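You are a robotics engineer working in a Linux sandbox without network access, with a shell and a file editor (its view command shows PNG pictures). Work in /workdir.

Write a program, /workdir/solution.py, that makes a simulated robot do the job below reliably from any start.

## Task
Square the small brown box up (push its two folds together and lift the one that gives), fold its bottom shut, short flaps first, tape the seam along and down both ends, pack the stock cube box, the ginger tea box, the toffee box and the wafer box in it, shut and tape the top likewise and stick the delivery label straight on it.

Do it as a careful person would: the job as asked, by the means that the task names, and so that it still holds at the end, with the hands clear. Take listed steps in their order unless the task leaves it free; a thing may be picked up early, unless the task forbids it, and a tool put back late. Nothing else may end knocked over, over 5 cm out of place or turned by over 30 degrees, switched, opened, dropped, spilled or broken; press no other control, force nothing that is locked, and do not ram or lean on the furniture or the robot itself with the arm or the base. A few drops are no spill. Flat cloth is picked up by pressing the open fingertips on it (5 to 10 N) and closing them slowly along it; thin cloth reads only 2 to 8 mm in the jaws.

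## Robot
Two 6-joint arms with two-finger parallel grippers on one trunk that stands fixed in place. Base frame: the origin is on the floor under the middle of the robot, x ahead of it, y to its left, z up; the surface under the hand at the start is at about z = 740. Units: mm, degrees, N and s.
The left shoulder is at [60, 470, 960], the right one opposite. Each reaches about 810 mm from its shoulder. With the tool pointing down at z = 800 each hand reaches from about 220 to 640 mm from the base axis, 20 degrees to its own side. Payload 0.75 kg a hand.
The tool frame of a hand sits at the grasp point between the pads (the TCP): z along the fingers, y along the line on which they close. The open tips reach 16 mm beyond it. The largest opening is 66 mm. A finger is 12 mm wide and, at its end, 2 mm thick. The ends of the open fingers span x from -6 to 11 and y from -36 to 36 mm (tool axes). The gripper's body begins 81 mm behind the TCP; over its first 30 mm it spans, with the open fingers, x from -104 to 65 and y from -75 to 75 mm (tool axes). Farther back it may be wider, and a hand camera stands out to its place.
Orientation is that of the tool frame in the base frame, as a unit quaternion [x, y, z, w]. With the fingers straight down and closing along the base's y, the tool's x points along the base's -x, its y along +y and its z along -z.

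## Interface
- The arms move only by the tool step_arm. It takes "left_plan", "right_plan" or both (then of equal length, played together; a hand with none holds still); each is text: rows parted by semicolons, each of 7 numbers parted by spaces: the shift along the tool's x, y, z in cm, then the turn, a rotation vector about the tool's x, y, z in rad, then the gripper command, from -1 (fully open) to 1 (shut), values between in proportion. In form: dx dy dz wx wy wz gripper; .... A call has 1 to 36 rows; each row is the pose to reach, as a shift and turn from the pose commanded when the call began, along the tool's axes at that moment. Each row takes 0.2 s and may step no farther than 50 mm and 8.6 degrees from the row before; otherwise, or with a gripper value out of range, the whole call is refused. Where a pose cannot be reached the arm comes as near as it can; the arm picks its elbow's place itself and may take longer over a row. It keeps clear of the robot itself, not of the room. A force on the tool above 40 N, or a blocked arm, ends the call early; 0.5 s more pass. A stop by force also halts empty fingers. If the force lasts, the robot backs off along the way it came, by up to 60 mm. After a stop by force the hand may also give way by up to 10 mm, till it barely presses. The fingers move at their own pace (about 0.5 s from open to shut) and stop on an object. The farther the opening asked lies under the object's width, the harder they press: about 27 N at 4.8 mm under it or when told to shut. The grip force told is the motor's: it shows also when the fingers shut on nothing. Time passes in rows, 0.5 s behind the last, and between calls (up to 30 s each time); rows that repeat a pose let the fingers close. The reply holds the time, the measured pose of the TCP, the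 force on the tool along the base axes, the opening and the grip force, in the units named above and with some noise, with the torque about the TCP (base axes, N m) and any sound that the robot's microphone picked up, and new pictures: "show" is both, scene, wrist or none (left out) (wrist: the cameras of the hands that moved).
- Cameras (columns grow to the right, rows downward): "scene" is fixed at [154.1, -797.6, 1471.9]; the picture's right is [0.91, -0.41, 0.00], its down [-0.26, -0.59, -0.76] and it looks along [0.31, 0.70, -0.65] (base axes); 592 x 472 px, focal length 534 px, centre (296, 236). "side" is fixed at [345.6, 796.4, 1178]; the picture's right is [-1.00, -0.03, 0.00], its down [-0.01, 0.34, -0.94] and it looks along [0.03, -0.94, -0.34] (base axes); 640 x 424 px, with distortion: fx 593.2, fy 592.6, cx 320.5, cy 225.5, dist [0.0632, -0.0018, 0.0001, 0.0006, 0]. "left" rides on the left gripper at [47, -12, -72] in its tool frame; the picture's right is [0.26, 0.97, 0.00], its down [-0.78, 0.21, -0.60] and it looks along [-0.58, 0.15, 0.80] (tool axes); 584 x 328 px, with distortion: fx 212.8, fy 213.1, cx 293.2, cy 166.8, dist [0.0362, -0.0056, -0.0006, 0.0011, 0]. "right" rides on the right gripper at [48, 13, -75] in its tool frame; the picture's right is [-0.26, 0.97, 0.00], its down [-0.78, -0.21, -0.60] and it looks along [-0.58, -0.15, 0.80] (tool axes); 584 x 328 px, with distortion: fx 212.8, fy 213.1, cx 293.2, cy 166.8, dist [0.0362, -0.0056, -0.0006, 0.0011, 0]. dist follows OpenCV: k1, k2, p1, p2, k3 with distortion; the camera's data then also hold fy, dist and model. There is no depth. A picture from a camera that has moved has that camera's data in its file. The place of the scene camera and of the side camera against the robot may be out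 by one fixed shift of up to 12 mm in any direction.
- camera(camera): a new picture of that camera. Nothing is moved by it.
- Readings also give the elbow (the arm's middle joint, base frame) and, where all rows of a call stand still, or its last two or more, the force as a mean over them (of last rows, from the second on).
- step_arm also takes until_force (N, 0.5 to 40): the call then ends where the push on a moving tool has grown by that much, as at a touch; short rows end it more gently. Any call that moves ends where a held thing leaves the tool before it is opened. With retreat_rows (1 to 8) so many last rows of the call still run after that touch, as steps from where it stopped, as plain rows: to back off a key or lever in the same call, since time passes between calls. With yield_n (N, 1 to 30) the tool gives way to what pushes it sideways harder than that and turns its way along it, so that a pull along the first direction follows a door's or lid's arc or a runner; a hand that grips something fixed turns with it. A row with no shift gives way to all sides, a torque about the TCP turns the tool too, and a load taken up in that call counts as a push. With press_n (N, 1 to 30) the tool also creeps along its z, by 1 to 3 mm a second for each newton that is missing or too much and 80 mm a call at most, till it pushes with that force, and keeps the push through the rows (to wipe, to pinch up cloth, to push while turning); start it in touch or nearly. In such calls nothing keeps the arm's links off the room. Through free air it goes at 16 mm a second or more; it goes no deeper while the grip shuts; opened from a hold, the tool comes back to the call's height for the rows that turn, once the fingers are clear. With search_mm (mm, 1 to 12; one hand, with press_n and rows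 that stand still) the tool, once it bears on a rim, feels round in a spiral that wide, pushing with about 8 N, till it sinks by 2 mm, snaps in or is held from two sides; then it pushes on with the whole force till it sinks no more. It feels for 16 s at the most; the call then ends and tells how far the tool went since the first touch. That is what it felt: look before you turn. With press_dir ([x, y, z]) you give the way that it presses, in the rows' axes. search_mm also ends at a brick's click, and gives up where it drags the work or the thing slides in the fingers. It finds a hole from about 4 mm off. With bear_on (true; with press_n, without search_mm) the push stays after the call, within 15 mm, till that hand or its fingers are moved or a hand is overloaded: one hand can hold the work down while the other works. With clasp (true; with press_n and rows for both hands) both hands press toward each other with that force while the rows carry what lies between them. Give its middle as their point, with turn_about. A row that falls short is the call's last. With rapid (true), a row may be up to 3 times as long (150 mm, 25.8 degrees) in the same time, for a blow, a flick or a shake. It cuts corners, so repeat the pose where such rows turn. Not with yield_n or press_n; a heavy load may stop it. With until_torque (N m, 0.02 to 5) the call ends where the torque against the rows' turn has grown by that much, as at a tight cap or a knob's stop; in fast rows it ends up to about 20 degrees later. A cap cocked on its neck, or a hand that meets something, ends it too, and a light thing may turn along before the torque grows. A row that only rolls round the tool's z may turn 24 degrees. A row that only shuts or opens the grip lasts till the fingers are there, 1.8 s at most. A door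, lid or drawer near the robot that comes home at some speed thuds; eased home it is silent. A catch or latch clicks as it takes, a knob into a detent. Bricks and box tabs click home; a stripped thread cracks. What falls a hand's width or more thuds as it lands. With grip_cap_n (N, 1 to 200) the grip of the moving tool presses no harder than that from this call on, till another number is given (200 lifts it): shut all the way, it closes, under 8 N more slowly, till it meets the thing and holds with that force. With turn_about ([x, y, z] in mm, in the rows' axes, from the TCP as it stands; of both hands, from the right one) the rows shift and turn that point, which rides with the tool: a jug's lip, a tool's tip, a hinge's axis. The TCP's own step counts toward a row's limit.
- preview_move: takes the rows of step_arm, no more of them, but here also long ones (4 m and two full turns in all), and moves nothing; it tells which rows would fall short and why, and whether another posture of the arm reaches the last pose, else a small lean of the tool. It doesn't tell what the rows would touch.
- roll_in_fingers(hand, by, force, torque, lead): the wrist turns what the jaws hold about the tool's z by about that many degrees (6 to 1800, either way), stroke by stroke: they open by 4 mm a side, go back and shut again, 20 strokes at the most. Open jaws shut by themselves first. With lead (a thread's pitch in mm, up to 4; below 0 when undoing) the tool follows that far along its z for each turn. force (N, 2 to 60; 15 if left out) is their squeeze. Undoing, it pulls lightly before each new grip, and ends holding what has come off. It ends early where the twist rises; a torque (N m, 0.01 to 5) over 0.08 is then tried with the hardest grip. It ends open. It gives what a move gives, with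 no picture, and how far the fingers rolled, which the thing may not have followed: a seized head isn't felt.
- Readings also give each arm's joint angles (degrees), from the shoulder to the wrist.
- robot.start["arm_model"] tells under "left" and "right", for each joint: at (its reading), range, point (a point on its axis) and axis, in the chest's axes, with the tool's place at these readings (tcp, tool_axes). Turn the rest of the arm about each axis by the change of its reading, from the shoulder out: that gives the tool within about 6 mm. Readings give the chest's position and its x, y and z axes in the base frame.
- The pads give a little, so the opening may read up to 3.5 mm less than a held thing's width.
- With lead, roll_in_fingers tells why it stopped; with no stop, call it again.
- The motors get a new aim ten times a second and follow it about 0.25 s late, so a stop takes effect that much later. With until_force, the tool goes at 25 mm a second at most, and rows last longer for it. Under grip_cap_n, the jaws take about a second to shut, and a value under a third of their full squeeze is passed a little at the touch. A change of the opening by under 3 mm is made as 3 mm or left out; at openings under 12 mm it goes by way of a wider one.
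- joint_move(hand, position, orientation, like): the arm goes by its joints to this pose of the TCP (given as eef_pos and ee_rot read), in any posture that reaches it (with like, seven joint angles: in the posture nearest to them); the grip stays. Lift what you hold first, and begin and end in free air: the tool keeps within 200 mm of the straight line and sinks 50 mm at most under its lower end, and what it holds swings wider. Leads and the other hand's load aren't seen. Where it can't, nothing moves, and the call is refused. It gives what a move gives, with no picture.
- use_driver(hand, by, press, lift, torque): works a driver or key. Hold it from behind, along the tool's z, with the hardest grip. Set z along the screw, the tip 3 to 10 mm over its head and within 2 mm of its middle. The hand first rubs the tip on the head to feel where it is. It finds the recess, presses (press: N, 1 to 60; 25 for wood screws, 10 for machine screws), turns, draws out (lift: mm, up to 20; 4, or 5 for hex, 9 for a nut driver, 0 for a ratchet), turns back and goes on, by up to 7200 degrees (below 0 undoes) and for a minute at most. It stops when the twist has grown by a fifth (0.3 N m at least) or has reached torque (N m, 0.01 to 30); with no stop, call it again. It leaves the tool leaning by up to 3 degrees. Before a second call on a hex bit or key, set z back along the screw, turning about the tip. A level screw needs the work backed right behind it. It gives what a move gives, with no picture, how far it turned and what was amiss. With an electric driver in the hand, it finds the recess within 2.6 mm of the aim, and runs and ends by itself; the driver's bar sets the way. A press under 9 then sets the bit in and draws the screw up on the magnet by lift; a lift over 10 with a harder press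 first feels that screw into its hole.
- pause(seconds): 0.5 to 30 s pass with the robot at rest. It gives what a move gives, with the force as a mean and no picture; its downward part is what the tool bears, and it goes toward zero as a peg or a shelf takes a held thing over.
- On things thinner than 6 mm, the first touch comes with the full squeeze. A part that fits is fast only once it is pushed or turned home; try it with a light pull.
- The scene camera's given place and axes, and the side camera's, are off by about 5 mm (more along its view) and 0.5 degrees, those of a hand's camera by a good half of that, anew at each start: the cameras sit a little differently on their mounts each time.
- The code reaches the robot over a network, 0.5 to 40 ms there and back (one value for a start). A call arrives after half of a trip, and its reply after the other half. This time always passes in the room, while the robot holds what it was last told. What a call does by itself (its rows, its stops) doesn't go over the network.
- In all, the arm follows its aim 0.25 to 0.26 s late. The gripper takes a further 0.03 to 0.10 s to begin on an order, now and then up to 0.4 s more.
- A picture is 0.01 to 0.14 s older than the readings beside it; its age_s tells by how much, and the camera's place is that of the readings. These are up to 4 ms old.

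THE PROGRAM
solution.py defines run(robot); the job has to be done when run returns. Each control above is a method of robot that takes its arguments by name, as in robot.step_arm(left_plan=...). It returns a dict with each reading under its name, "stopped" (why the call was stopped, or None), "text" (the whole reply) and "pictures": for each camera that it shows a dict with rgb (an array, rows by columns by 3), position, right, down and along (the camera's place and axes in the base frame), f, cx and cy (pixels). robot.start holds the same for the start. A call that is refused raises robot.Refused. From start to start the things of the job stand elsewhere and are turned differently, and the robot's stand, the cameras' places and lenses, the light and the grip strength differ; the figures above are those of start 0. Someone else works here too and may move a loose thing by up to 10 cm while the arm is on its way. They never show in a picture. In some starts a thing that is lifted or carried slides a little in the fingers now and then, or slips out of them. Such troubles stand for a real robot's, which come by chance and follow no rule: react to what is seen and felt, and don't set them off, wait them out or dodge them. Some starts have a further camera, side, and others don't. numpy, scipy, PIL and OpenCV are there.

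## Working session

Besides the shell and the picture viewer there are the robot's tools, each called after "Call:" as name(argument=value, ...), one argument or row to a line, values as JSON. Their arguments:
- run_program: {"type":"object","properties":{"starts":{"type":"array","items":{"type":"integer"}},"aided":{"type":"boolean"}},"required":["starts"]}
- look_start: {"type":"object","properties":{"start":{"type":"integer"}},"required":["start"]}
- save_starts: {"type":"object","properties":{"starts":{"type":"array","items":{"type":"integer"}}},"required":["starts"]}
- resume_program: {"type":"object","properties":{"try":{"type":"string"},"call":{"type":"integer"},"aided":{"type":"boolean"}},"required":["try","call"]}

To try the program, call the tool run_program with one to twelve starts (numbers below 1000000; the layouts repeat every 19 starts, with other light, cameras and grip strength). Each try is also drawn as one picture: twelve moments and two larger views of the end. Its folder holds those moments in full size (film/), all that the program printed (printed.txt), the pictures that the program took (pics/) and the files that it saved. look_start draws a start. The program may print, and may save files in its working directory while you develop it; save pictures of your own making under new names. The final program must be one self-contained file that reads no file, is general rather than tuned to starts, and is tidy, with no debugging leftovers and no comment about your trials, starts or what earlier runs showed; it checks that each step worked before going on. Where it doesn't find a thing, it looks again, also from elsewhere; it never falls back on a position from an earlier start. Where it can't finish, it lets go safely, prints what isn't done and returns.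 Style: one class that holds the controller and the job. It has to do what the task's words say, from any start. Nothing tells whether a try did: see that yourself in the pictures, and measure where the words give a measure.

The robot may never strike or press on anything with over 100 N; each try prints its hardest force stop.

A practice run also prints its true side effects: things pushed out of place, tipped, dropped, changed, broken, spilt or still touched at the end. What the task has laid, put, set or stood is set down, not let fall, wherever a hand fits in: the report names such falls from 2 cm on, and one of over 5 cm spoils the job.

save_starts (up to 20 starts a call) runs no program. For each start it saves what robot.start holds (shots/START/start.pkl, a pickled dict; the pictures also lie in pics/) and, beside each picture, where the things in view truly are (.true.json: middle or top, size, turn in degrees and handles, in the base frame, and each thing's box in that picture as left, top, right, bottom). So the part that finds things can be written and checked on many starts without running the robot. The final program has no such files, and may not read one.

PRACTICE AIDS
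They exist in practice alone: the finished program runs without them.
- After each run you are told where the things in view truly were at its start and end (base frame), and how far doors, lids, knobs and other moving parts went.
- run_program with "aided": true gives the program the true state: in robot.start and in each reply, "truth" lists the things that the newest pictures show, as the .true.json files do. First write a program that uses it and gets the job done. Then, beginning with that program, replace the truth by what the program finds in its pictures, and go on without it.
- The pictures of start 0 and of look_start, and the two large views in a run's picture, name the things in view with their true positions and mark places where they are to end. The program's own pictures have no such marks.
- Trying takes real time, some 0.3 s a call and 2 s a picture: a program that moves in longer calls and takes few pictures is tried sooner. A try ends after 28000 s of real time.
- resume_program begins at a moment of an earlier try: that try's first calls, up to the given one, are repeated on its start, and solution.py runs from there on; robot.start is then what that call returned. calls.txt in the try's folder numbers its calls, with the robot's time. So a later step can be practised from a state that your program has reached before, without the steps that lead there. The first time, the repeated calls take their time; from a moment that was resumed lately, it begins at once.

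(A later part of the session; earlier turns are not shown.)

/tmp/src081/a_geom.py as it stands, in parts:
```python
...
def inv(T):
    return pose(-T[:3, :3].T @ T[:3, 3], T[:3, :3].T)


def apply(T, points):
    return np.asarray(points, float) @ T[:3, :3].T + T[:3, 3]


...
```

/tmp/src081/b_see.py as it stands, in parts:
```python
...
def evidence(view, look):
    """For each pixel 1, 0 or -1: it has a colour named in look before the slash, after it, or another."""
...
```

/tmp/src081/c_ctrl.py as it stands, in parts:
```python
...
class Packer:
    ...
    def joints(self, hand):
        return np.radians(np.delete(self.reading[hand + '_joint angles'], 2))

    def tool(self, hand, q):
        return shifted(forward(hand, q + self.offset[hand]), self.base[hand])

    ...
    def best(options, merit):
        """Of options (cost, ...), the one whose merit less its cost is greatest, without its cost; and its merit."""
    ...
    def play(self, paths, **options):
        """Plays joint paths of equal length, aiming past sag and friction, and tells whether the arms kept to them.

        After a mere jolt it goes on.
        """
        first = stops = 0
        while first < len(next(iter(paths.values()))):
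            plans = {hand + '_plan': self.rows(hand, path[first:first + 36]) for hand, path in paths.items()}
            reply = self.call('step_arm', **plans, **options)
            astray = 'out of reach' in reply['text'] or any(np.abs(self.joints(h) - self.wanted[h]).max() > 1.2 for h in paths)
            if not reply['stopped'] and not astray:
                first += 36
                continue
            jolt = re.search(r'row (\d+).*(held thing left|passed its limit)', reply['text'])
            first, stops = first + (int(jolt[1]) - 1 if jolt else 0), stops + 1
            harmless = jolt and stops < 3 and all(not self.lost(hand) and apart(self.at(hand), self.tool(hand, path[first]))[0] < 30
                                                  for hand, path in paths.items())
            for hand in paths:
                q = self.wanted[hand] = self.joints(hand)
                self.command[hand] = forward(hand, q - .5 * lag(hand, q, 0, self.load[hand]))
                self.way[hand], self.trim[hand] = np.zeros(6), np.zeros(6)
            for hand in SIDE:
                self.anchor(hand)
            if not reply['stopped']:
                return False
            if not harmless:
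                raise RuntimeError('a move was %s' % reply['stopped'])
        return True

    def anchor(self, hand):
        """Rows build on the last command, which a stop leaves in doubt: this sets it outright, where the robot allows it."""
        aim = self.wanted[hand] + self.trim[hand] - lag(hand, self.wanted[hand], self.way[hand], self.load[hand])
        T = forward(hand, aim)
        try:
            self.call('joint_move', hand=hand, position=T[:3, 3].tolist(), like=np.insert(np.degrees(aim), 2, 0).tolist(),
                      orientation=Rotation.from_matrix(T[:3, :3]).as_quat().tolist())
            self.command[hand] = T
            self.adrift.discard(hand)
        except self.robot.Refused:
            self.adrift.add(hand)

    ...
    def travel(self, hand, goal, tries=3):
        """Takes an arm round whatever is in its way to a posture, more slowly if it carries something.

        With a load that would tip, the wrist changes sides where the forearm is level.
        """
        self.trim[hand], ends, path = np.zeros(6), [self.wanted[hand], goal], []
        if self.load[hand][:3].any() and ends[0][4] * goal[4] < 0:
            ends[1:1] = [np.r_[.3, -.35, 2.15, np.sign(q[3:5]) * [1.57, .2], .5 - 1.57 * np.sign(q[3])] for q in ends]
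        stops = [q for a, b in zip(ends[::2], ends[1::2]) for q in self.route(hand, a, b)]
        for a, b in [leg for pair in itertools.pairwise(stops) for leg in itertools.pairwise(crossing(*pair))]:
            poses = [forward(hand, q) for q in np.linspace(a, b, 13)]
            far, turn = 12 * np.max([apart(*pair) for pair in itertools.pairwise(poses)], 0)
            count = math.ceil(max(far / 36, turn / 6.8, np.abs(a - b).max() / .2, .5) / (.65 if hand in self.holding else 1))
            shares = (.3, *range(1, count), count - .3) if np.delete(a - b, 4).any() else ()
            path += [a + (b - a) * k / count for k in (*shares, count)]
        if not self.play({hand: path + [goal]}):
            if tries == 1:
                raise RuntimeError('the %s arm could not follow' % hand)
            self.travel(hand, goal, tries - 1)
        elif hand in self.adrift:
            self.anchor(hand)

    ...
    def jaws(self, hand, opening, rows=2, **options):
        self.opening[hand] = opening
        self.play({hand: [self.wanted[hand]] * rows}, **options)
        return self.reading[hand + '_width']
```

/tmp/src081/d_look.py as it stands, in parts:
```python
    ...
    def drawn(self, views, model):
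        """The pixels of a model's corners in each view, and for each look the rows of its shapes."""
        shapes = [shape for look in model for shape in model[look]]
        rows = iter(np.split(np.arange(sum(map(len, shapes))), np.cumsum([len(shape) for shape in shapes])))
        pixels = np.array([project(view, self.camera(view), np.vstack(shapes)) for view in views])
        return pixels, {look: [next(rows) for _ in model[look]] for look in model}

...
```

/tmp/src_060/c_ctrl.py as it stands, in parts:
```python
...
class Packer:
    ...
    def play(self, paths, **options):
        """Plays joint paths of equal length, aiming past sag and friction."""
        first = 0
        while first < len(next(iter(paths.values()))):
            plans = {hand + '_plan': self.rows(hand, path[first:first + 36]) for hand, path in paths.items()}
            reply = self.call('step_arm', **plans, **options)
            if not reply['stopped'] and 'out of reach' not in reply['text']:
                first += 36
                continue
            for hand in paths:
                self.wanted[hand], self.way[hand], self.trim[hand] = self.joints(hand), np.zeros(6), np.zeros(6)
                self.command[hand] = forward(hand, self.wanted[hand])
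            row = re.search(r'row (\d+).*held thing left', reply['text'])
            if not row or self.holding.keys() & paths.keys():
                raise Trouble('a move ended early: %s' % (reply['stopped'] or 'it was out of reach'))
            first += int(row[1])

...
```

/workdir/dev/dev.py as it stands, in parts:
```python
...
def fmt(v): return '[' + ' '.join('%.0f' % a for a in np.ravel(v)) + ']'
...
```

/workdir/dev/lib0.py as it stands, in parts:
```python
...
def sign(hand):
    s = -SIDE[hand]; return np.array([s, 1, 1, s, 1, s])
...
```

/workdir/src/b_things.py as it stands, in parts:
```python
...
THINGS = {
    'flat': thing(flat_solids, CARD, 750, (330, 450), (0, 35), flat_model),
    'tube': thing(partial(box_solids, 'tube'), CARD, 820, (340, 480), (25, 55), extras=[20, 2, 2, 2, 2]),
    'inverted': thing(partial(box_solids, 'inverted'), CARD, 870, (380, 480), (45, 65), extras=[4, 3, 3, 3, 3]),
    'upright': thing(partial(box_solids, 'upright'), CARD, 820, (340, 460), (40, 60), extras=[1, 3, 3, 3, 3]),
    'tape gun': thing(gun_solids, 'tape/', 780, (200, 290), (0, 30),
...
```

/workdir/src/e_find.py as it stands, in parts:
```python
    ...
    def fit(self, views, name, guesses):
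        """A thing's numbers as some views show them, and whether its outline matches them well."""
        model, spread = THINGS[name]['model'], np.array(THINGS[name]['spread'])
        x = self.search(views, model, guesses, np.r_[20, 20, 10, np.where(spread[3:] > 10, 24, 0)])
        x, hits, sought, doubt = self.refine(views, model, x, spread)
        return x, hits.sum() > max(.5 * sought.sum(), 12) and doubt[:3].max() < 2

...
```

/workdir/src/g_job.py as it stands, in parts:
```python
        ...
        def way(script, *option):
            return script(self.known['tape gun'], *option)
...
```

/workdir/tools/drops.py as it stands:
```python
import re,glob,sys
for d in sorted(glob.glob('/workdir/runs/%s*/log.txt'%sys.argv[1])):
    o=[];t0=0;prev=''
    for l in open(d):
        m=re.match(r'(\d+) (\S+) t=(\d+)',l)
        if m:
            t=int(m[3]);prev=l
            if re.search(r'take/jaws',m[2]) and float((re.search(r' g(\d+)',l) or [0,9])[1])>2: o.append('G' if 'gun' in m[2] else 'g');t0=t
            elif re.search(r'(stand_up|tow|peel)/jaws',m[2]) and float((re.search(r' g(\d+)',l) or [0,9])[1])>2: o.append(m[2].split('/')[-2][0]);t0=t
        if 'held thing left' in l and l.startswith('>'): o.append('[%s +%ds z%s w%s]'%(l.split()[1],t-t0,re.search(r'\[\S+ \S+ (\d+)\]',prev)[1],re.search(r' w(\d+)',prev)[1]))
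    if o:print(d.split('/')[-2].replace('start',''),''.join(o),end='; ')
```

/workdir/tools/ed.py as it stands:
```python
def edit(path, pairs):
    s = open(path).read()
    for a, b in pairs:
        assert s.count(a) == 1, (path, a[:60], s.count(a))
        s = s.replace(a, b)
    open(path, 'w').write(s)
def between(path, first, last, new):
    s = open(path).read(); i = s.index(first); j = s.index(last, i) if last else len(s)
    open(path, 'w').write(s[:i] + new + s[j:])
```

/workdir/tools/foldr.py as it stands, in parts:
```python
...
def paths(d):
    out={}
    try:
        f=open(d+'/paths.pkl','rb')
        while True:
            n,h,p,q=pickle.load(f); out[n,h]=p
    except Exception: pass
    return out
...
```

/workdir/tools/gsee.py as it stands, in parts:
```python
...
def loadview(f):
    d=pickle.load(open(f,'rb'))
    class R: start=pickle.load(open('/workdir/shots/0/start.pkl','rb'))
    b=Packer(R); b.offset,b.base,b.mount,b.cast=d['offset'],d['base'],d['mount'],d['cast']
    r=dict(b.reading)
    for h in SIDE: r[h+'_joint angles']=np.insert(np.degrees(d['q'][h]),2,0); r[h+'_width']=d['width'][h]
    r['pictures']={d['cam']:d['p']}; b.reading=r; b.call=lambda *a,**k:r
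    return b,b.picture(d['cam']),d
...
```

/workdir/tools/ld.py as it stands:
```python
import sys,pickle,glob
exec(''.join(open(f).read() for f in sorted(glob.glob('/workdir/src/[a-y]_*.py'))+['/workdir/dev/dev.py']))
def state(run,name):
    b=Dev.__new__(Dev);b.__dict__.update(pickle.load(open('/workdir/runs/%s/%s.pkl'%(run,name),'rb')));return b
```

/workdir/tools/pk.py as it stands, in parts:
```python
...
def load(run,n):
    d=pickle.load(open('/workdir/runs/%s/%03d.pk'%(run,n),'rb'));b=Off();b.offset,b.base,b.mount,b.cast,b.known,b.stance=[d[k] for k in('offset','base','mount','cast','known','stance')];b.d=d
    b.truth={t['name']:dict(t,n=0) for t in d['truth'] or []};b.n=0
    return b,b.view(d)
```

```bash
cd /workdir && ./lg 083_start60 214 262 'fit' | cut -c1-200
```

```text
SAW tape gun [426 -499 20 0] error [6 8 0]
215 reach/travel:1032 R [395 -531 876] e[2 0 0] F[4 0 -2] w43.8
216 take_gun/take:1332 R [394 -531 810] e[1 -1 2] F[0 0 2] w43.8
217 take/settle:1333 R [393 -531 807] e[-1 -1 -1] F[1 1 2] w43.8
219 take_gun/take:1335 R [392 -532 765] e[-2 -2 -1] F[1 0 1] w43.8
220 take/jaws:1336 R [392 -532 764] e[-2 -2 -1] F[-1 0 2] w22.0 g22
221 tape/take_gun:1938 R [402 -592 855] e[-2 -1 -3] F[0 1 -7] w22.0 red t [442 -589 861] y11 t73
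222 tape/take_gun:1938 R [402 -592 884] e[-1 -1 -3] F[0 0 -8] w22.0 red t [442 -589 890] y13 t78
223 reach/travel:1032 R [559 -404 1101] e[0 0 -3] F[6 -2 -3] w22.0 red t [543 -385 1140] y70 t63
224 reach/travel:1032 R [472 -303 1152] e[0 0 -2] F[5 1 -4] w22.0 red t [459 -303 1105] y107 t91
225 reach/travel:1032 R [471 -295 1148] e[-1 -1 -2] F[-3 0 -5] w22.0 red t [459 -299 1100] y109 t92
226 reach/travel:1032 R [599 -268 1013] e[0 0 -1] F[-5 -1 -4] w22.0 red t [568 -264 974] y144 t91
228 tape/roll:1946 R [601 -268 953] e[-1 0 0] F[-1 0 -2] w22.0 phi 149 t90 roller [133 -9 21] fk [134 0 17] box [0 -11 0]
229 roll_on/roll:1946 R [590 -268 955] e[8 -13 2] F[12 -5 -5] w22.0 phi 147 t91 roller [126 -11 16] fk [127 1 16] box [0 -11 0]
> 229 heard: rip
230 roll_on/roll:1946 R [596 -269 969] e[4 -7 0] F[-1 -3 -4] w22.4 phi 152 t91 roller [127 -10 45] fk [125 0 49] box [0 -11 0]
> 230 heard: rip
231 tape/roll:1946 R [504 -203 1110] e[1 0 -3] F[4 1 -3] w22.0 phi 108 t92 roller [102 -3 78] fk [106 0 77] box [0 -11 0]
> 231 heard: rip
233 tape/roll:1946 R [426 -152 1113] e[0 -1 13] F[4 2 4] w22.0 phi 95 t90 roller [49 -9 65] fk [55 5 64] box [0 -11 0]
> 233 heard: rip, rip
234 seal/tape:1987 L [407 -67 932] e[1 -7 39] F[4 -3 20]
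235 tape/roll:1946 R [297 -68 1112] e[-7 1 11] F[0 -2 0] w22.0 phi 97 t89 roller [-110 -13 65] fk [-103 -1 63] box [0 -11 0]
> 235 heard: rip, rip, rip, rip, rip
236 roll/anchor:992 L [407 -67 932] e[1 -7 39] F[4 -4 21] box [0 -11 0]
237 roll/anchor:992 R [297 -68 1112] e[0 0 0] F[1 2 -4] w22.0 box [0 -11 0]
TROUBLE 237 shut and tape its bottom RuntimeError('an arm could not follow') ['seal:2032', 'tape:1988', 'roll:1946', 'move:993']
MARK T238 call 238
239 let_go:2128 L [423 -27 997] e[-1 1 -2] F[-1 0 -3]
240 reach/travel:1032 R [359 -362 1474] e[0 1 -1] F[1 -1 -6] w22.0 red t [351 -326 1492] y85 t86
> 240 heard: snap
241 reach/travel:1032 R [406 -315 1446] e[0 0 0] F[-2 1 -6] w22.0 red t [409 -319 1494] y12 t78
242 reach/travel:1032 R [500 -555 1008] e[31 17 52] F[1 -1 1]
> 242 heard: thud
> 242 stopped in row 33 (right hand): the held thing left the tool
243 travel/anchor:1010 L [424 -27 1002] e[0 1 4] F[-2 2 -2]
244 travel/anchor:1010 R [500 -555 1008] e[0 0 0] F[0 0 -1]
TROUBLE 244 let go RuntimeError('a move was stopped in row 33 (right hand): the held thing left the tool
MARK T245 call 245
246 let_go/jaws:2122 R [500 -555 1007] e[0 0 -1] F[1 -1 -1] g0
247 go_to_any/travel:1019 L [301 450 1091] e[1 0 1] F[4 0 3] red t [618 -326 767] y-58 t176
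248 go_to_any/travel:1019 R [300 -448 1091] e[0 2 1] F[2 0 2]
249 go_to_any/travel:1019 R [404 -479 1079] e[-1 1 1] F[-3 0 -2]
251 go_to_any/travel:1019 R [561 -788 1033] e[1 1 2] F[-5 3 -1]
253 go_to_any/travel:1019 L [301 450 1091] e[1 0 1] F[2 -1 2]
254 go_to_any/travel:1019 R [412 -707 1056] e[0 0 1] F[4 -3 1]
SAW tape gun [635 -328 309 1] error [17 -2 7]
256 reach/travel:1032 R [629 -375 853] e[1 0 4] F[-6 -2 0] leafl [772 -179 873] y-80 t0
257 rake_gun/drag:1382 R [628 -376 815] e[0 -1 7] F[-2 -2 6]
258 drag/bear:1045 R [628 -376 813] e[0 -1 9] F[-2 -1 6] red t [618 -326 769] y-58 t180
259 drag/bear:1045 R [629 -376 813] e[1 -1 12] F[-5 -1 11]
260 drag/bear:1045 R [630 -375 813] e[2 -1 16] F[-9 -2 13]
261 rake_gun/drag:1383 R [533 -430 848] e[0 -1 -1] F[0 0 -3] red t [567 -378 767] y-93 t176
262 go_to_any/travel:1019 R [561 -349 1036] e[2 0 0] F[0 0 -2] w65.8
```

```bash
cd /workdir && grep -h "^> 235" runs/083_start60/log.txt | cut -c1-400; grep "out of reach" runs/08*/log.txt runs/079*/log.txt | cut -c1-330; ./lg 083_start60 262 300 'fit|settle|put' | cut -c1-200
```

```text
> 235 heard: rip, rip, rip, rip, rip
runs/081_start59/log.txt:> 389 right hand out of reach, approached as far as the arm can: row 14 (row 14: the arm can't take that pose from this posture; short by 20.0 mm and 3.0 degrees)
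runs/081_start62/log.txt:> 367 right hand out of reach, approached as far as the arm can: row 24 (row 24: the arm can't take that pose from this posture; short by 17.0 mm and 5.0 degrees)
runs/081_start70/log.txt:> 225 right hand out of reach, approached as far as the arm can: row 14 (row 14: the arm would meet the robot's body; short by 16.0 mm and 6.0 degrees)
runs/081_start70/log.txt:> 228 right hand out of reach, approached as far as the arm can: row 1 (row 1: the arm would meet the robot's body; short by 4.0 mm and 1.0 degrees)
runs/081_start70/log.txt:> 231 right hand out of reach, approached as far as the arm can: row 1 (row 1: the arm would meet the robot's body; short by 4.0 mm and 1.0 degrees)
runs/079_start21/log.txt:> 100 right hand out of reach, approached as far as the arm can: row 1 (row 1: the arm can't take that pose from this posture; short by 0.0 mm and 3.0 degrees)
runs/079_start52/log.txt:> 456 right hand out of reach, approached as far as the arm can: row 35 (row 35: the arm can't take that pose from this posture; short by 24.0 mm and 7.0 degrees)
262 go_to_any/travel:1019 R [561 -349 1036] e[2 0 0] F[0 0 -2] w65.8
SAW tape gun [572 -373 628 1] error [5 4 1]
264 reach/travel:1032 R [545 -417 854] e[1 -1 4] F[-6 0 0]
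265 reach/travel:1032 R [544 -418 851] e[1 -1 2] F[-4 0 0]
266 rake_gun/drag:1382 R [544 -418 813] e[1 -1 5] F[0 -1 3]
267 drag/bear:1045 R [544 -418 809] e[1 -1 4] F[-1 0 5] red t [566 -379 769] y-92 t180
268 drag/bear:1045 R [544 -418 809] e[1 -1 6] F[-1 0 7]
269 drag/bear:1045 R [544 -418 810] e[1 -1 10] F[-2 -1 15]
270 rake_gun/drag:1383 R [448 -473 848] e[0 -1 -1] F[0 0 -4] red t [483 -427 767] y-94 t176
271 go_to_any/travel:1019 R [486 -361 1039] e[0 0 0] F[1 0 -1] w65.5
273 go_to_any/travel:1019 R [374 -44 1031] e[0 0 2] F[-3 -5 -2] w65.5
275 go_to_any/travel:1019 L [301 450 1090] e[1 0 0] F[3 -1 4]
276 go_to_any/travel:1019 R [449 -328 1018] e[1 -1 1] F[0 1 2] w65.5
SAW tape gun [488 -418 626 1] error [5 9 0]
278 reach/travel:1032 R [513 -310 879] e[-1 0 3] F[0 0 2] w43.8
SAW tape gun [489 -423 626 1] error [6 4 0]
280 reach/travel:1032 R [514 -314 879] e[0 0 3] F[1 0 2] w43.8
281 draw/take:1332 R [515 -314 811] e[0 0 3] F[1 1 1] w43.8
284 draw/take:1335 R [514 -315 766] e[0 0 0] F[0 1 0] w43.8
285 take/jaws:1336 R [514 -314 765] e[-1 0 -1] F[1 0 2] w22.0 g12
286 fetch_gun/draw:1373 R [514 -313 1012] e[0 1 -4] F[0 0 -6] w22.0 red t [488 -345 898] y-97 t99
287 fetch_gun/draw:1373 R [548 -495 1024] e[0 -1 -6] F[6 1 -2] w22.0 red t [547 -484 908] y10 t82
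288 fetch_gun/draw:1373 R [383 -524 929] e[0 -1 2] F[1 0 0] w22.0 red t [454 -503 850] y8 t37
289 fetch_gun/draw:1373 R [308 -538 773] e[3 -1 4] F[0 2 16] w22.0 red t [399 -511 773] y10 t6
SAW tape gun [406 -503 11 0] error [9 8 1]
296 reach/travel:1032 R [365 -529 878] e[0 0 1] F[-4 1 -1] w43.8
SAW tape gun [405 -503 11 0] error [8 8 1]
298 reach/travel:1032 R [365 -529 878] e[0 0 1] F[2 0 -1] w43.8
299 draw/take:1332 R [365 -530 811] e[0 0 2] F[1 0 2] w43.8
```

```bash
cd /workdir && cat > tools/paths.py <<'EOF'
import pickle,sys,numpy as np
np.set_printoptions(precision=0,suppress=True,linewidth=200)
f=open('/workdir/runs/%s/paths.pkl'%sys.argv[1],'rb');a,b=int(sys.argv[2]),int(sys.argv[3]);st=int(sys.argv[4]) if len(sys.argv)>4 else 6
while 1:
    try:n,h,p,q=pickle.load(f)
    except EOFError:break
    if a<=n<=b:
        print(n,h,len(p),'before',np.degrees(q),'path',*[np.degrees(x) for x in [*p[::st],p[-1]]])
EOF
python3 tools/paths.py 083_start60 229 240 12; grep "^> 23[0-9]" runs/083_start60/log.txt | cut -c1-200
```

```text
229 right 7 before [  1.  38.  88. -87. -68. 117.] path [  2.  38.  89. -86. -68. 117.] [  3.  35.  93. -84. -67. 114.]
230 right 7 before [  2.  35.  93. -84. -66. 112.] path [  3.  36.  93. -84. -67. 115.] [  2.  36.  90. -85. -69. 124.]
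231 right 32 before [  1.  36.  90. -85. -69. 121.] path [  2.  35.  90. -85. -69. 123.] [  4.  23.  93. -90. -63. 120.] [ 10.  10. 101. -94. -51. 108.] [ 15.   3. 104. -97. -44. 102.]
233 right 19 before [ 15.   3. 104. -97. -44. 102.] path [ 16.   2. 105. -98. -43. 102.] [ 25.  -5. 114. -96. -30.  90.] [ 31.  -7. 117. -94. -25.  90.]
234 left 21 before [ 57.  30.  85.  59.  25. -67.] path [ 57.  32.  86.  56.  27. -66.] [ 43.  45.  54.  60.  66. -82.] [ 42.  53.  53.  63.  67. -90.]
235 right 36 before [ 31.  -8. 116. -94. -24.  91.] path [ 32.  -8. 117. -94. -24.  90.] [ 45. -12. 122. -89. -11.  90.] [ 57. -13. 123. -38.  -0.  43.] [ 60. -13. 123.  62.  -1. -57.]
239 left 12 before [ 42.  50.  52.  65.  67. -89.] path [ 42.  52.  53.  63.  67. -90.] [ 38.  44.  50.  63.  74. -85.]
240 right 36 before [ 60. -14. 122. -88.   1.  94.] path [ 59. -14. 122. -86.   1.  93.] [ 50. -20. 107. -69.  14. 116.] [ 41. -26.  93. -52.  27. 139.] [ 32. -31.  80. -36.  39. 160.]
> 230 heard: rip
> 231 heard: rip
> 233 heard: rip, rip
> 235 heard: rip, rip, rip, rip, rip
```

```bash
cd /workdir && cat > tools/rollq.py <<'EOF'
import pickle,sys,numpy as np,glob,re
for d in sorted(sum((glob.glob('/workdir/runs/%s_*/'%r) for r in sys.argv[1:]),[])):
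    calls={int(l.split()[0]) for l in open(d+'log.txt') if re.match(r'\d+ \S*roll:',l)}
    f=open(d+'paths.pkl','rb');out=[];last=-99
    while 1:
        try:n,h,p,q=pickle.load(f)
        except EOFError:break
        if n in calls and h=='right':
            if n>last+8:out.append([])
            out[-1].append(np.degrees(p));last=n
    print(d.split('/')[-2],['q4 max %.0f min| | %.0f q3 %.0f..%.0f'%(np.vstack(o)[:,4].max(),np.abs(np.vstack(o)[:,4]).min(),np.vstack(o)[:,3].min(),np.vstack(o)[:,3].max()) for o in out])
EOF
python3 tools/rollq.py 081 083; grep -n "def taping" -A32 src/b_ways.py | cut -c1-170
```

```text
081_start58 []
081_start59 []
081_start60 []
081_start62 []
081_start64 []
081_start65 []
081_start67 []
081_start68 []
081_start70 []
081_start73 []
081_start74 []
081_start75 []
083_start60 []
142:def taping(B, x, z, slope, askew=0, heel=0):
143-    """The gun's pose with its roller at x, z on the seam and its length sloping by so many degrees."""
144-    R = rot(EX, -heel) @ axes(-EY, x=EX * cos(slope) - UP * sin(slope)) @ rot(EY, askew)
145-    return B @ pose([x, 1, z] - R @ ROLLER, R)
146-
147-
148:def taping_steps(stance, grip):
149-    """The roller's steps: to the far end, up it, over the edge, along the seam, round, down the near end, cutting, off.
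150-
151-    The jaws bear little twist, so on each end the gun points at the wall as nearly as table and stand allow.
152-    """
153-    askew = max(0, math.degrees(math.asin(grip[0, 2])) - 7)
154-    first, last = ((5, 0, 0), (7, 0, 0)) if stance == 'inverted' else ((11, 0, 12), (17, 0, 14))
155-    return dict(come=[(136, 70, 146), (134, 20, 150)], up=[(131, 20, 150), (111, 20, 150), (111, 58, 157)],
156-                over=[(112, 86, 140), (105, 80, 108)], start=[(104, 77, 100), (104, 51, 94), (56, 51, 94)], along=[(-92, 51, 94)],
157-                round=[(-108, 58, 94, askew / 2), *[(-128, 66, a, askew) for a in (84, 70, 56)], (-127, 65, 28), (-129, 62, *first)],
158-                down=[(-129, 53, *first), (-108, 53, *first), (-108, 20, *last)], cut=[(-113, 14, 44), (-112, 5, 56, askew / 3)],
159-                off=[(-141, 7, 56, askew / 3), (-150, 50, 56, askew / 3)])
160-
161-
162-def clasping(hand, stance, x, place, along, pitch):
163-    """An open hand lies against a long wall, its large camera up, and goes with the box from x to another place."""
164-    B, E, z = box_pose(stance, x), box_pose(stance, place), 36 if stance == 'upright' else -30
165-    steps = [(B, 35, 25), (B, 10, 0), (B, -2, 0), (pose(E[:3, 3], between(B, E, .3)[:3, :3]), -2, 0), (E, -2, 0), (E, 14, 0),
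166-             (E, 34, 60)]
167-    return [F @ tip([along, SIDE[hand] * (78.5 + away), z + up], axes(lean(-SIDE[hand] * EY, 90 - pitch), x=-UP))
168-            for F, away, up in steps]
169-
170-
171-def towing(B, flap, far, slant, side):
172-    """The right hand pinches a standing long flap and draws the box along its seam by it."""
173-    grip = B @ flap @ tip([0, 0, 45], axes(lean(EY, slant), y=side * EX))
174-    end = shifted(grip, far * B[:3, 0])
175-    return [back(grip, 75), grip, end, back(end, 75)]
176-
177-
178-def turning_over(hand, B, E, turn, roll):
179-    """One hand's part in turning the box over from B to E: the right holds with spread fingers, the shut left is a pivot."""
180-    def at(F, angle, away):
```

```bash
cd /workdir && grep "^235 " runs/083_start60/log.txt | cut -c1-60; sed -i "s/\\\\S\*roll:/\\\\S*roll\\/move/" tools/rollq.py && python3 tools/rollq.py 081 083
```

```text
235 seal/tape/roll/move:1946 t=653 | R [297 -68 1112] e[-7 1
081_start58 ['q4 max -7 min| | 7 q3 -91..82', 'q4 max -22 min| | 22 q3 -80..86']
081_start59 ['q4 max -8 min| | 8 q3 -92..82', 'q4 max -24 min| | 24 q3 -84..82']
081_start60 []
081_start62 ['q4 max -3 min| | 3 q3 -98..81', 'q4 max -19 min| | 19 q3 -88..82']
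081_start64 ['q4 max -3 min| | 3 q3 -103..80', 'q4 max -23 min| | 23 q3 -90..75']
081_start65 ['q4 max -5 min| | 5 q3 -96..80', 'q4 max -24 min| | 24 q3 -83..79']
081_start67 ['q4 max -7 min| | 7 q3 -94..77', 'q4 max -23 min| | 23 q3 -86..77']
081_start68 ['q4 max -4 min| | 4 q3 -93..83']
081_start70 ['q4 max -14 min| | 14 q3 -94..72', 'q4 max -19 min| | 19 q3 -94..82']
081_start73 ['q4 max -13 min| | 13 q3 -93..73', 'q4 max -25 min| | 25 q3 -88..77']
081_start74 ['q4 max -7 min| | 7 q3 -89..86', 'q4 max -22 min| | 22 q3 -81..87']
081_start75 ['q4 max -7 min| | 7 q3 -93..79', 'q4 max -24 min| | 24 q3 -83..80']
083_start60 ['q4 max 0 min| | 0 q3 -103..62', 'q4 max -6 min| | 6 q3 -95..79']
```

```bash
cd /workdir && ./lg 081_start70 222 240 'fit' | cut -c1-170; python3 tools/paths.py 081_start70 225 231 7 | cut -c1-330;  python3 tools/paths.py 081_start59 389 392 7 | cut -c1-330; python3 tools/paths.py 081_start62 367 370 7 | cut -c1-330; grep -n "JOINT_LOW" src/a_geom.py
```

```text
222 reach/travel:1010 L [548 -48 941] e[1 0 -2] F[-5 3 2]
223 reach/travel:1010 L [402 -23 847] e[2 1 0] F[-1 -1 2]
224 reach/travel:1010 R [411 -348 1007] e[-1 0 -3] F[1 0 2]
225 reach/travel:1010 R [317 -255 863] e[22 -10 18] F[2 1 2]
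> 225 right hand out of reach, approached as far as the arm can: row 14 (row 14: the arm would meet the robot's body; short by 16.0 mm and 6.0 degrees)
226 travel/anchor:988 L [402 -24 851] e[2 0 4] F[-5 3 2]
227 travel/anchor:988 R [317 -255 863] e[0 0 1] F[0 0 -1]
228 travel/travel:991 R [315 -254 862] e[21 -9 18] F[0 0 0]
> 228 right hand out of reach, approached as far as the arm can: row 1 (row 1: the arm would meet the robot's body; short by 4.0 mm and 1.0 degrees)
229 travel/anchor:988 L [402 -24 851] e[2 1 3] F[1 0 1]
230 travel/anchor:988 R [315 -254 863] e[0 0 1] F[-1 0 0]
231 travel/travel:991 R [314 -253 862] e[20 -8 17] F[0 0 0]
> 231 right hand out of reach, approached as far as the arm can: row 1 (row 1: the arm would meet the robot's body; short by 4.0 mm and 1.0 degrees)
232 travel/anchor:988 L [402 -24 851] e[2 1 3] F[0 0 1]
233 travel/anchor:988 R [314 -253 863] e[0 0 1] F[0 1 0]
TROUBLE 233 turn it over RuntimeError('the right arm could not follow') ['turn_over:1611', 'together:1429', 'reach:1010', 'travel:991', 'travel:991', 'travel:990']
MARK T234 call 234
235 let_go:2069 R [290 -296 907] e[0 1 0] F[1 1 -5]
236 go_to_any/travel:997 L [301 450 1091] e[1 0 1] F[4 -1 2]
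237 go_to_any/travel:997 R [299 -450 1092] e[-1 0 2] F[0 0 -1]
238 go_to_any/travel:997 R [205 -354 1148] e[-1 -1 0] F[1 0 -2]
SAW inverted [343 -131 -26 2 91 93 90 92] error [-1 -3 1]
240 reach/travel:1010 L [433 21 936] e[3 0 5] F[-4 2 2]
225 right 17 before [  1.  18. 152. 137. 101. -73.] path [  1.  18. 152. 137. 101. -71.] [ 10.  27. 156. 134.  95. -41.] [ 19.  37. 159. 130.  88. -11.] [ 19.  37. 159. 130.  88. -10.]
228 right 5 before [ 16.  35. 158. 131.  91. -20.] path [ 17.  35. 158. 131.  90. -18.] [ 19.  37. 159. 130.  88. -10.]
231 right 5 before [ 16.  35. 158. 131.  90. -19.] path [ 17.  35. 158. 131.  90. -17.] [ 19.  37. 159. 130.  88. -10.]
389 right 36 before [ 29. -44. 137.  -2.  56. -90.] path [ 27. -45. 136.  -1.  55. -91.] [  12.  -47.  110.   17.   53. -110.] [  -5.  -49.   84.   35.   50. -129.] [ -12.  -46.   76.   44.   51. -138.] [ -14.  -30.   88.   50.   58. -142.] [ -15.  -14.  100.   55.   64. -145.] [ -15.  -14.  100.   55.   64. -145.]
392 right 33 before [  17.  -49.   90.    7.   47. -111.] path [  16.  -49.   92.    7.   46. -112.] [   1.  -52.  118.   -3.   27. -135.] [  -4.  -31.  121.   16.   41. -140.] [ -10.   -7.  124.   39.   58. -146.] [ -15.   16.  127.   61.   74. -152.] [ -17.   23.  128.   67.   79. -154.]
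367 right 36 before [ -11.  -52.  128.   22.   82. -126.] path [ -13.  -52.  128.   22.   81. -127.] [-11. -40. 131.  -6.  57. -93.] [ -9. -28. 133. -35.  31. -58.] [ -7. -17. 135. -60.   9. -27.] [ -7. -13. 136. -71. -18. -14.] [ -5.  -2. 138. -96. -38.  16.] [ -5.  -2. 138. -96. -38.  16.]
370 right 25 before [ -6. -17. 135. -66.   0. -22.] path [ -6. -17. 135. -66.   2. -22.] [ -6. -17. 135. -67. -10. -20.] [ -5.  -6. 137. -90. -31.   8.] [  -4.    5.  140. -114.  -53.   37.] [  -3.    7.  140. -117.  -56.   41.]
133:JOINT_LOW = np.radians([-172, -100, 6, -172, -102, -175])
```

```bash
cd /workdir && sed -n 133,135p src/a_geom.py; cat > tools/q2max.py <<'EOF'
import pickle,sys,numpy as np,glob,re,collections
np.set_printoptions(precision=0,suppress=True,linewidth=200)
res=collections.defaultdict(list)
for d in sorted(sum((glob.glob('/workdir/runs/%s_*/'%r) for r in sys.argv[1:]),[])):
    calls={int(l.split()[0]):l.split()[1] for l in open(d+'log.txt') if re.match(r'\d+ \S* t=',l)}
    f=open(d+'paths.pkl','rb');best={}
    while 1:
        try:n,h,p,q=pickle.load(f)
        except EOFError:break
        q=np.degrees(p[p[:,2].argmax()]);k=h[0]+' '+'/'.join(w for w in calls.get(n,'').split(':')[0].split('/') if w not in('together','reach','travel','move','settle'))
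        if q[2]>152 and q[2]>best.get(k,np.zeros(6))[2]:best[k]=q
    for k,q in best.items():res[k].append(d.split('start')[-1]+str(q[2:5]))
for k in res:print(k,*res[k])
EOF
python3 tools/q2max.py 081 079 | cut -c1-500
```

```text
JOINT_LOW = np.radians([-172, -100, 6, -172, -102, -175])
JOINT_HIGH = np.radians([172, 67, 172, 172, 122, 175])
JOINT_AXIS = (2, 1, 1, 0, 1, 0)
r seal/shut/line_up/slide/clasp 21/[156. -21. -14.] 25/[156.  13. -15.] 28/[152.  16.  -9.] 46/[154. -25. -14.] 49/[155. -52. -18.] 50/[154. -25. -13.] 52/[159. -21. -39.] 53/[161. -35. -36.] 54/[155. -14. -23.] 56/[152.  24. -12.]
r seal/shut/line_up/slide/see/go_to_any 21/[155. -39.  -9.] 25/[156.  29.  -7.] 28/[155.  15. -24.] 46/[153. -50.  -8.] 49/[155. -59.  25.] 50/[154. -51.  -7.] 52/[158. -20. -36.] 53/[160. -35. -35.] 54/[155. -42.  12.] 56/[152.  42.  -8.]
r turn_over/slide/clasp 21/[161. -62. -36.] 25/[161. -62. -35.] 38/[158. -67. -37.] 42/[159. -56. -32.] 50/[158. -34. -47.] 52/[158. -67. -89.] 53/[158. -75. -36.] 54/[158.   3. -49.] 58/[158. -58. -33.] 59/[162. -59. -36.] 62/[156. -69. -34.] 64/[160. -70. -37.] 65/[157. -67. -34.] 67/[158. -65. -33.] 68/[158. -48. -30.] 70/[160. -33. -22.] 73/[155. -32. -13.] 74/[160. -53. -33.] 75/[160. -65. -35.]
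r seal/shut/fold_in/fold_short_flaps/slide/clasp 21/[156. -21. -15.] 25/[157. -37. -23.] 28/[153. -16.  -9.] 38/[154. -25. -15.] 42/[156. -11. -14.] 50/[155. -25. -14.] 52/[152. -12. -14.] 53/[155. -30. -12.] 58/[156. -19. -13.] 59/[156. -20. -15.] 62/[154. -25. -14.] 64/[160.  -6. -19.] 65/[154. -26. -14.] 67/[154. -27. -12.] 70/[156. -39. -20.] 74/[154. -25. -14.] 75/[154. -32. -14.]
r seal/shut/fold_in/fold_short_flaps/slide/see/go_to_any 21/[156. -28. -11.] 25/[156.  22.  -9.] 28/[153. -22. -16.] 38/[154. -34. -11.] 42/[156. -18.  -8.] 50/[154. -40.  -9.] 52/[155.  16.  22.] 53/[155. -38.  -9.] 58/[156. -28.  -9.] 59/[156. -28. -11.] 62/[155.  55. -18.] 64/[155. -71.  42.] 65/[154. -39.  -9.] 67/[154. -38.  -9.] 70/[155. -55. -15.] 74/[154. -36. -10.] 75/[154. -42. -11.]
r seal/shut/fold_in/line_up/slide/clasp 25/[157.  -0. -21.] 54/[155. -15. -12.]
r seal/shut/fold_in/line_up/slide/see/go_to_any 25/[156.  23.  -9.] 54/[155. -44.  30.]
r turn_over 28/[153. 160.  91.] 62/[152. 106.  88.] 70/[159. 130.  88.]
r stand_up 52/[ 157. -107.   65.] 54/[153. -82.  75.] 58/[156. -93.  70.] 67/[153. -89.  74.]
r label/peel/slide/clasp 65/[158. -66. -36.]
r let_go 70/[167. 114.  85.]
r let_go/park/go_to_any 70/[166. 113.  85.]
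```

```bash
cd /workdir && for r in 06 07 08; do python3 tools/drops.py $r | tr ';' '\n' | grep '\['; done
```

```text
 060_27 ggsGGGgggg[384 +11s z798 w20]gggg
 060_35 g[56 +3s z852 w29]ggsss
 065_7 GG[165 +41s z1091 w0]
 067_7 G[134 +10s z852 w0]
070_13 gggg[119 +2s z807 w25]
 075_27 ggsGGGggg[393 +2s z882 w32]gggggg
 078_21 ggsGgggggg[354 +2s z813 w41]g[374 +2s z814 w36]g[394 +2s z810 w40]
 078_29 sG[142 +60s z1124 w0]
 079_25 gg[74 +3s z834 w23]gsGggggggggttGp
 081_60 sG[136 +67s z970 w0]
 081_65 ggsGgggggggtG[457 +129s z826 w0]p
 081_68 gsGG[193 +124s z925 w0]
 083_60 GGG[242 +100s z1008 w0]GGG
```

```bash
cd /workdir && cat > tools/gseat.py <<'EOF'
exec(open('/workdir/tools/ld.py').read())
for run in sys.argv[1:]:
    d='/workdir/runs/%s/'%run;b=state(run,sorted(glob.glob(d+'m*.pkl'))[-1].split('/')[-1][:-4])
    f=open(d+'paths.pkl','rb');Q={}
    while 1:
        try:n,h,p,q=pickle.load(f)
        except EOFError:break
        if h=='right':Q[n]=q
    print(run)
    for l in open(d+'log.txt'):
        m=re.match(r'(\d+) (\S+) t=(\d+).* R .* w(2[0-9.]+).*red t \[(.*?)\] y(\S+) t(\d+)',l);g=re.match(r'\d+ \S*gun/take/jaws.* g(\d+)',l)
        if g:print(' G',g[1],end=': ')
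        if m and 'draw' not in m[2]:
            n=int(m[1]);q=Q[min(k for k in Q if k>n)];T=b.tool('right',q);c=np.array(m[5].split(),float)
            print(n,'put'*('put' in m[2]),fmt(apply(inv(T),c)),'up',fmt(10*T[2,:3]),end='; ')
        if 'held thing' in l and l[0]=='>':print('DROP')
    print()
EOF
python3 tools/gseat.py 081_start68 081_start60 083_start60 081_start65 078_start29 081_start58
```

```text
081_start68
 G 34: 167  [42 -21 11] up [-2 -9 -3]; 168  [41 -21 13] up [8 6 1]; 169  [39 -12 5] up [-8 5 -3]; 170  [42 -10 11] up [-6 8 -1]; 171  [40 -11 12] up [-5 8 -2]; 190 put [38 -13 4] up [-10 2 -1]; 191 put [44 -19 8] up [5 8 -1]; 192 put [38 -21 13] up [5 -8 -3]; DROP

081_start60
 G 21: 126  [30 -12 17] up [-2 -9 -4]; 127  [30 -13 17] up [-2 -9 -3]; 128  [31 -18 18] up [10 -1 -1]; 129  [32 -22 19] up [-8 5 -2]; 130  [33 -22 19] up [-8 5 -2]; 131  [34 -17 19] up [-5 8 -2]; 133 put [30 -23 19] up [-9 5 -1]; 134 put [31 -20 18] up [1 10 -2]; 135 put [32 -22 19] up [6 -8 3]; DROP

083_start60
 G 22: 221  [38 -14 1] up [-2 -9 -3]; 222  [38 -14 1] up [-2 -9 -3]; 223  [42 -18 -2] up [10 1 -2]; 224  [44 -22 -1] up [-8 6 -2]; 225  [44 -22 -1] up [-8 5 -2]; 226  [47 -16 -2] up [-6 8 -2]; 240 put [39 -11 1] up [7 7 1]; 241 put [43 -21 -1] up [9 -5 0]; DROP
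 G 21: 343  [36 -14 1] up [-2 -9 -3]; 344  [36 -15 2] up [-2 -9 -3]; 345  [48 -23 3] up [7 7 -0]; 346  [43 -23 -1] up [-8 5 -3]; 347  [41 -18 -2] up [-7 7 -0]; 348  [45 -17 -1] up [-6 8 -1]; 367 put [57 -13 -0] up [-5 -8 -2]; 368 put [45 -20 1] up [-4 9 -1]; 369 put [50 -13 1] up [10 -3 1]; 370 put [42 -14 2] up [-2 -9 -3]; 371 put [41 -10 7] up [3 -0 -10]; 372 put [42 -10 7] up [3 0 -10]; 373 put [40 -12 7] up [3 0 -10]; 
081_start65
 G 33: 161  [41 -15 5] up [3 0 -10]; 162  [42 -16 3] up [-2 -9 -3]; 163  [38 -16 5] up [8 6 -3]; 164  [39 -20 7] up [-8 5 -3]; 165  [38 -18 8] up [-5 9 2]; 166  [40 -20 5] up [-5 8 -2]; 185 put [43 -19 8] up [-4 9 1]; 186 put [45 -20 5] up [-9 3 1]; 187 put [44 -16 3] up [3 10 -1]; 188 put [45 -15 3] up [1 -10 -3]; 189 put [45 -15 3] up [-2 -9 -3]; 190 put [43 -14 6] up [3 0 -10]; 191 put [44 -14 6] up [3 0 -10];  G 33: 431  [42 -16 4] up [-2 -9 -3]; 432  [45 -14 5] up [7 -5 5]; 433  [37 -17 7] up [3 10 1]; 434  [41 -20 8] up [-9 5 -1]; 435  [41 -20 4] up [-5 8 -2]; 453 put [43 -21 9] up [-9 4 -2]; 454 put [40 -15 9] up [6 7 4]; 455 put [45 -14 5] up [5 -8 -2]; 456 put [44 -15 5] up [-2 -9 -3]; DROP

078_start29
 G 33: 134  [42 -14 -0] up [-2 -9 -3]; 135  [37 -13 2] up [10 2 -2]; 136  [41 -23 5] up [-8 5 -2]; 137  [41 -23 5] up [-7 6 -2]; 138  [40 -21 1] up [-5 8 -2]; 140 put [40 -25 6] up [-8 5 -4]; 141 put [33 -17 9] up [4 9 -1]; DROP

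081_start58
 G 31: 126  [46 -20 8] up [3 -0 -10]; 127  [43 -23 12] up [-2 -9 -4]; 128  [44 -23 12] up [-2 -9 -3]; 129  [47 -16 13] up [7 6 -3]; 130  [43 -12 10] up [-8 4 -4]; 131  [47 -14 10] up [-2 10 -1]; 132  [41 -13 14] up [-5 8 -2]; 151 put [41 -10 7] up [-10 -0 -1]; 152 put [48 -18 10] up [4 9 -1]; 153 put [43 -21 13] up [5 -8 -2]; 154 put [44 -23 10] up [-2 -9 -3]; 155 put [46 -20 9] up [3 0 -10]; 157 put [46 -18 9] up [3 0 -10];  G 31: 402  [44 -24 10] up [-2 -9 -4]; 403  [44 -23 11] up [-2 -9 -3]; 404  [48 -18 11] up [7 6 -2]; 405  [44 -13 8] up [-8 4 -4]; 406  [42 -12 12] up [-6 8 -2]; 407  [41 -13 12] up [-6 8 -2]; 425 put [45 -11 7] up [-10 3 -2]; 426 put [49 -18 9] up [5 9 -2]; 427 put [48 -20 13] up [5 -8 -3]; 428 put [46 -22 11] up [-2 -9 -3]; 429 put [47 -20 8] up [3 0 -10]; 431 put [48 -19 7] up [3 0 -10]; 
```

```bash
cd /workdir
cat > /tmp/e1.py <<'EOF'
exec(open('/workdir/tools/ed.py').read())
edit('/workdir/src/c_ctrl.py', [("""            astray = 'out of reach' in reply['text'] or any(np.abs(self.joints(h) - self.wanted[h]).max() > 1.2 for h in paths)
            if not reply['stopped'] and not astray:
                first += 36
                continue
""", """            if not reply['stopped'] and 'out of reach' not in reply['text']:
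                first, paths = first + 36, {hand: self.as_gone(hand, path) for hand, path in paths.items()}
                continue
"""), ("""    def anchor(self, hand):""", """    def as_gone(self, hand, path):
        \"\"\"A nearly straight wrist may bend the other way instead of rolling round. Then the path goes on that way.\"\"\"
        rolled = (self.joints(hand) - self.wanted[hand]) * [0, 0, 0, 1, 0, 1]
        if abs(rolled[3]) > np.pi / 2:
            *path, self.wanted[hand] = np.array([*path, self.wanted[hand]]) * [1, 1, 1, 1, -1, 1] + np.pi * np.sign(rolled)
        return path

    def anchor(self, hand):"""), ("        if not self.play({hand: path + [goal]}):", "        if not self.play({hand: path + [goal]}) or not np.allclose(self.wanted[hand], goal):")])
EOF
python3 /tmp/e1.py; grep -h "TROUBLE" runs/081_start67/log.txt runs/081_start73/log.txt | cut -c1-200;  grep -h "fit.*label" runs/081_start67/log.txt runs/081_start73/log.txt | grep label_error | cut -c1-170
```

```text
TROUBLE 470 stick the label on RuntimeError('the label is not to be seen') ['label:2033', 'lay_label:2023', 'label_error:2009', 'see:2181', 'see:1206']
TROUBLE 530 stick the label on RuntimeError('the label is not to be seen') ['label:2033', 'lay_label:2023', 'label_error:2009', 'see:2181', 'see:1206']
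fit 452 label/lay_label/label_error/see/fit:1202 [ 351.6 -124.4 -40.6] hits [29] of [71] doubt 0.5
fit 454 label/lay_label/label_error/see/fit:1202 [ 349.2 -122.6 -42.6] hits [34 22] of [72 53] doubt 0.4
fit 456 label/lay_label/label_error/see/fit:1202 [ 349.7 -123.4 -41.7] hits [23 36] of [52 57] doubt 0.4
fit 464 label/lay_label/label_error/see/fit:1202 [ 334.9 -108.7 -32.5] hits [15] of [57] doubt 1.0
fit 466 label/lay_label/label_error/see/fit:1202 [ 352.1 -119.5 -32.7] hits [21 19] of [66 47] doubt 0.5
fit 468 label/lay_label/label_error/see/fit:1202 [ 356.7 -118.3 -32.9] hits [5 32] of [45 59] doubt 0.5
fit 470 label/lay_label/label_error/see/fit:1202 [ 357.2 -118.7 -32.6] hits [31 20] of [59 52] doubt 0.4
fit 481 label/lay_label/label_error/see/fit:1202 [ 367.1 -123.6 -22.9] hits [17] of [51] doubt 1.0
fit 483 label/lay_label/label_error/see/fit:1202 [ 359.4 -117.9 -28.5] hits [4 27] of [51 68] doubt 0.5
fit 485 label/lay_label/label_error/see/fit:1202 [ 360.3 -115.5 -32.7] hits [26 15] of [67 44] doubt 0.7
fit 487 label/lay_label/label_error/see/fit:1202 [ 358.6 -119.7 -32.6] hits [24 37] of [44 70] doubt 0.4
fit 499 label/label_error/see/fit:1202 [ 354.4 -115.6 -30.7] hits [79] of [79] doubt 0.3
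fit 516 label/lay_label/label_error/see/fit:1202 [ 379.7 -122. -41.2] hits [40] of [67] doubt 0.4
fit 524 label/lay_label/label_error/see/fit:1202 [401.3 -98.9 -36. ] hits [25] of [54] doubt 0.7
fit 526 label/lay_label/label_error/see/fit:1202 [400. -99.3 -33.8] hits [22 43] of [54 76] doubt 0.3
fit 528 label/lay_label/label_error/see/fit:1202 [402.3 -96.2 -34.1] hits [30 42] of [74 74] doubt 0.3
fit 530 label/lay_label/label_error/see/fit:1202 [402.4 -96.4 -33.9] hits [41 18] of [74 64] doubt 0.3
fit 543 label/lay_label/label_error/see/fit:1202 [401.2 -99.7 -35.4] hits [22] of [47] doubt 0.8
fit 545 label/lay_label/label_error/see/fit:1202 [401.3 -99.7 -35.1] hits [22 21] of [47 41] doubt 0.6
fit 547 label/lay_label/label_error/see/fit:1202 [ 401. -100.1 -33.8] hits [20 20] of [40 32] doubt 0.7
fit 559 label/label_error/see/fit:1202 [401.3 -98.9 -32.8] hits [93] of [93] doubt 0.2
```

```bash
cd /workdir && grep -n "def label_grip" -A26 src/b_ways.py | cut -c1-160; cat > tools/lab.py <<'EOF'
exec(open('/workdir/tools/gsee.py').read().split("if __name__")[0])
ims=[]
for f in sys.argv[1:]:
    b,v,d=loadview('/workdir/runs/%s.pk'%f)
    x,sure=b.fit([v],'label',[d['known']['label']]);m=THINGS['label']['model']
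    im=np.clip(np.exp(v['logs'])-12,0,255).astype(np.uint8); px,gr=b.drawn([v],m(x));c=px[0].mean(0).astype(int)
    e=np.dstack([(evidence(v,'white/')*100+120).astype(np.uint8)]*3)
    for a in (im,e):cv2.polylines(a,[cv2.convexHull(px[0].astype(np.int32))],True,(0,255,0),1)
    ims.append(np.vstack([cv2.resize(cv2.getRectSubPix(a,(150,150),tuple(map(float,c))),None,fx=1.6,fy=1.6) for a in (im,e)]))
cv2.imwrite('/workdir/view/a.png',np.hstack(ims)[...,::-1])
EOF
python3 tools/lab.py 081_start67/464 081_start67/466 081_start67/481 081_start73/524 081_start73/528
```

```text
211:def label_grip(turn, side):
212-    """The pinch on the label's free end, in the label's frame."""
213-    return tip([-43, 0, 0], rot(UP, turn) @ axes(lean(EX, 72), y=side * UP))
214-
215-
216-def peeling(L, grip):
217-    return [L @ shifted(grip, d) for d in ([-45, 0, 2], [0, 0, 0], [-15, 0, 12], [-50, 0, 30], [-110, 0, 70], [-110, 0, 120])]
218-
219-
220-def laying(L, grip):
221-    """The drooping label is drawn backward onto its place; then the open fingers rise and leave it."""
222-    def at(x, z, pitch):
223-        return L @ pose([x, 0, z]) @ about([-43, 0, 0], EY, pitch) @ grip
224-    return [at(16, 95, 12), at(10, 45, 16), at(0, 9, 24), at(0, 13, 24), back(at(0, 13, 24), 22),
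225-            shifted(back(at(0, 13, 24), 100), 100 * EY)]
226-
227-
228-def dabbing(L, spots, side):
229-    return [L @ tip([x, 0, z], axes(lean(-EX, 15), y=side * EY)) for x in spots for z in (28, -6, 28)][:-1]
```

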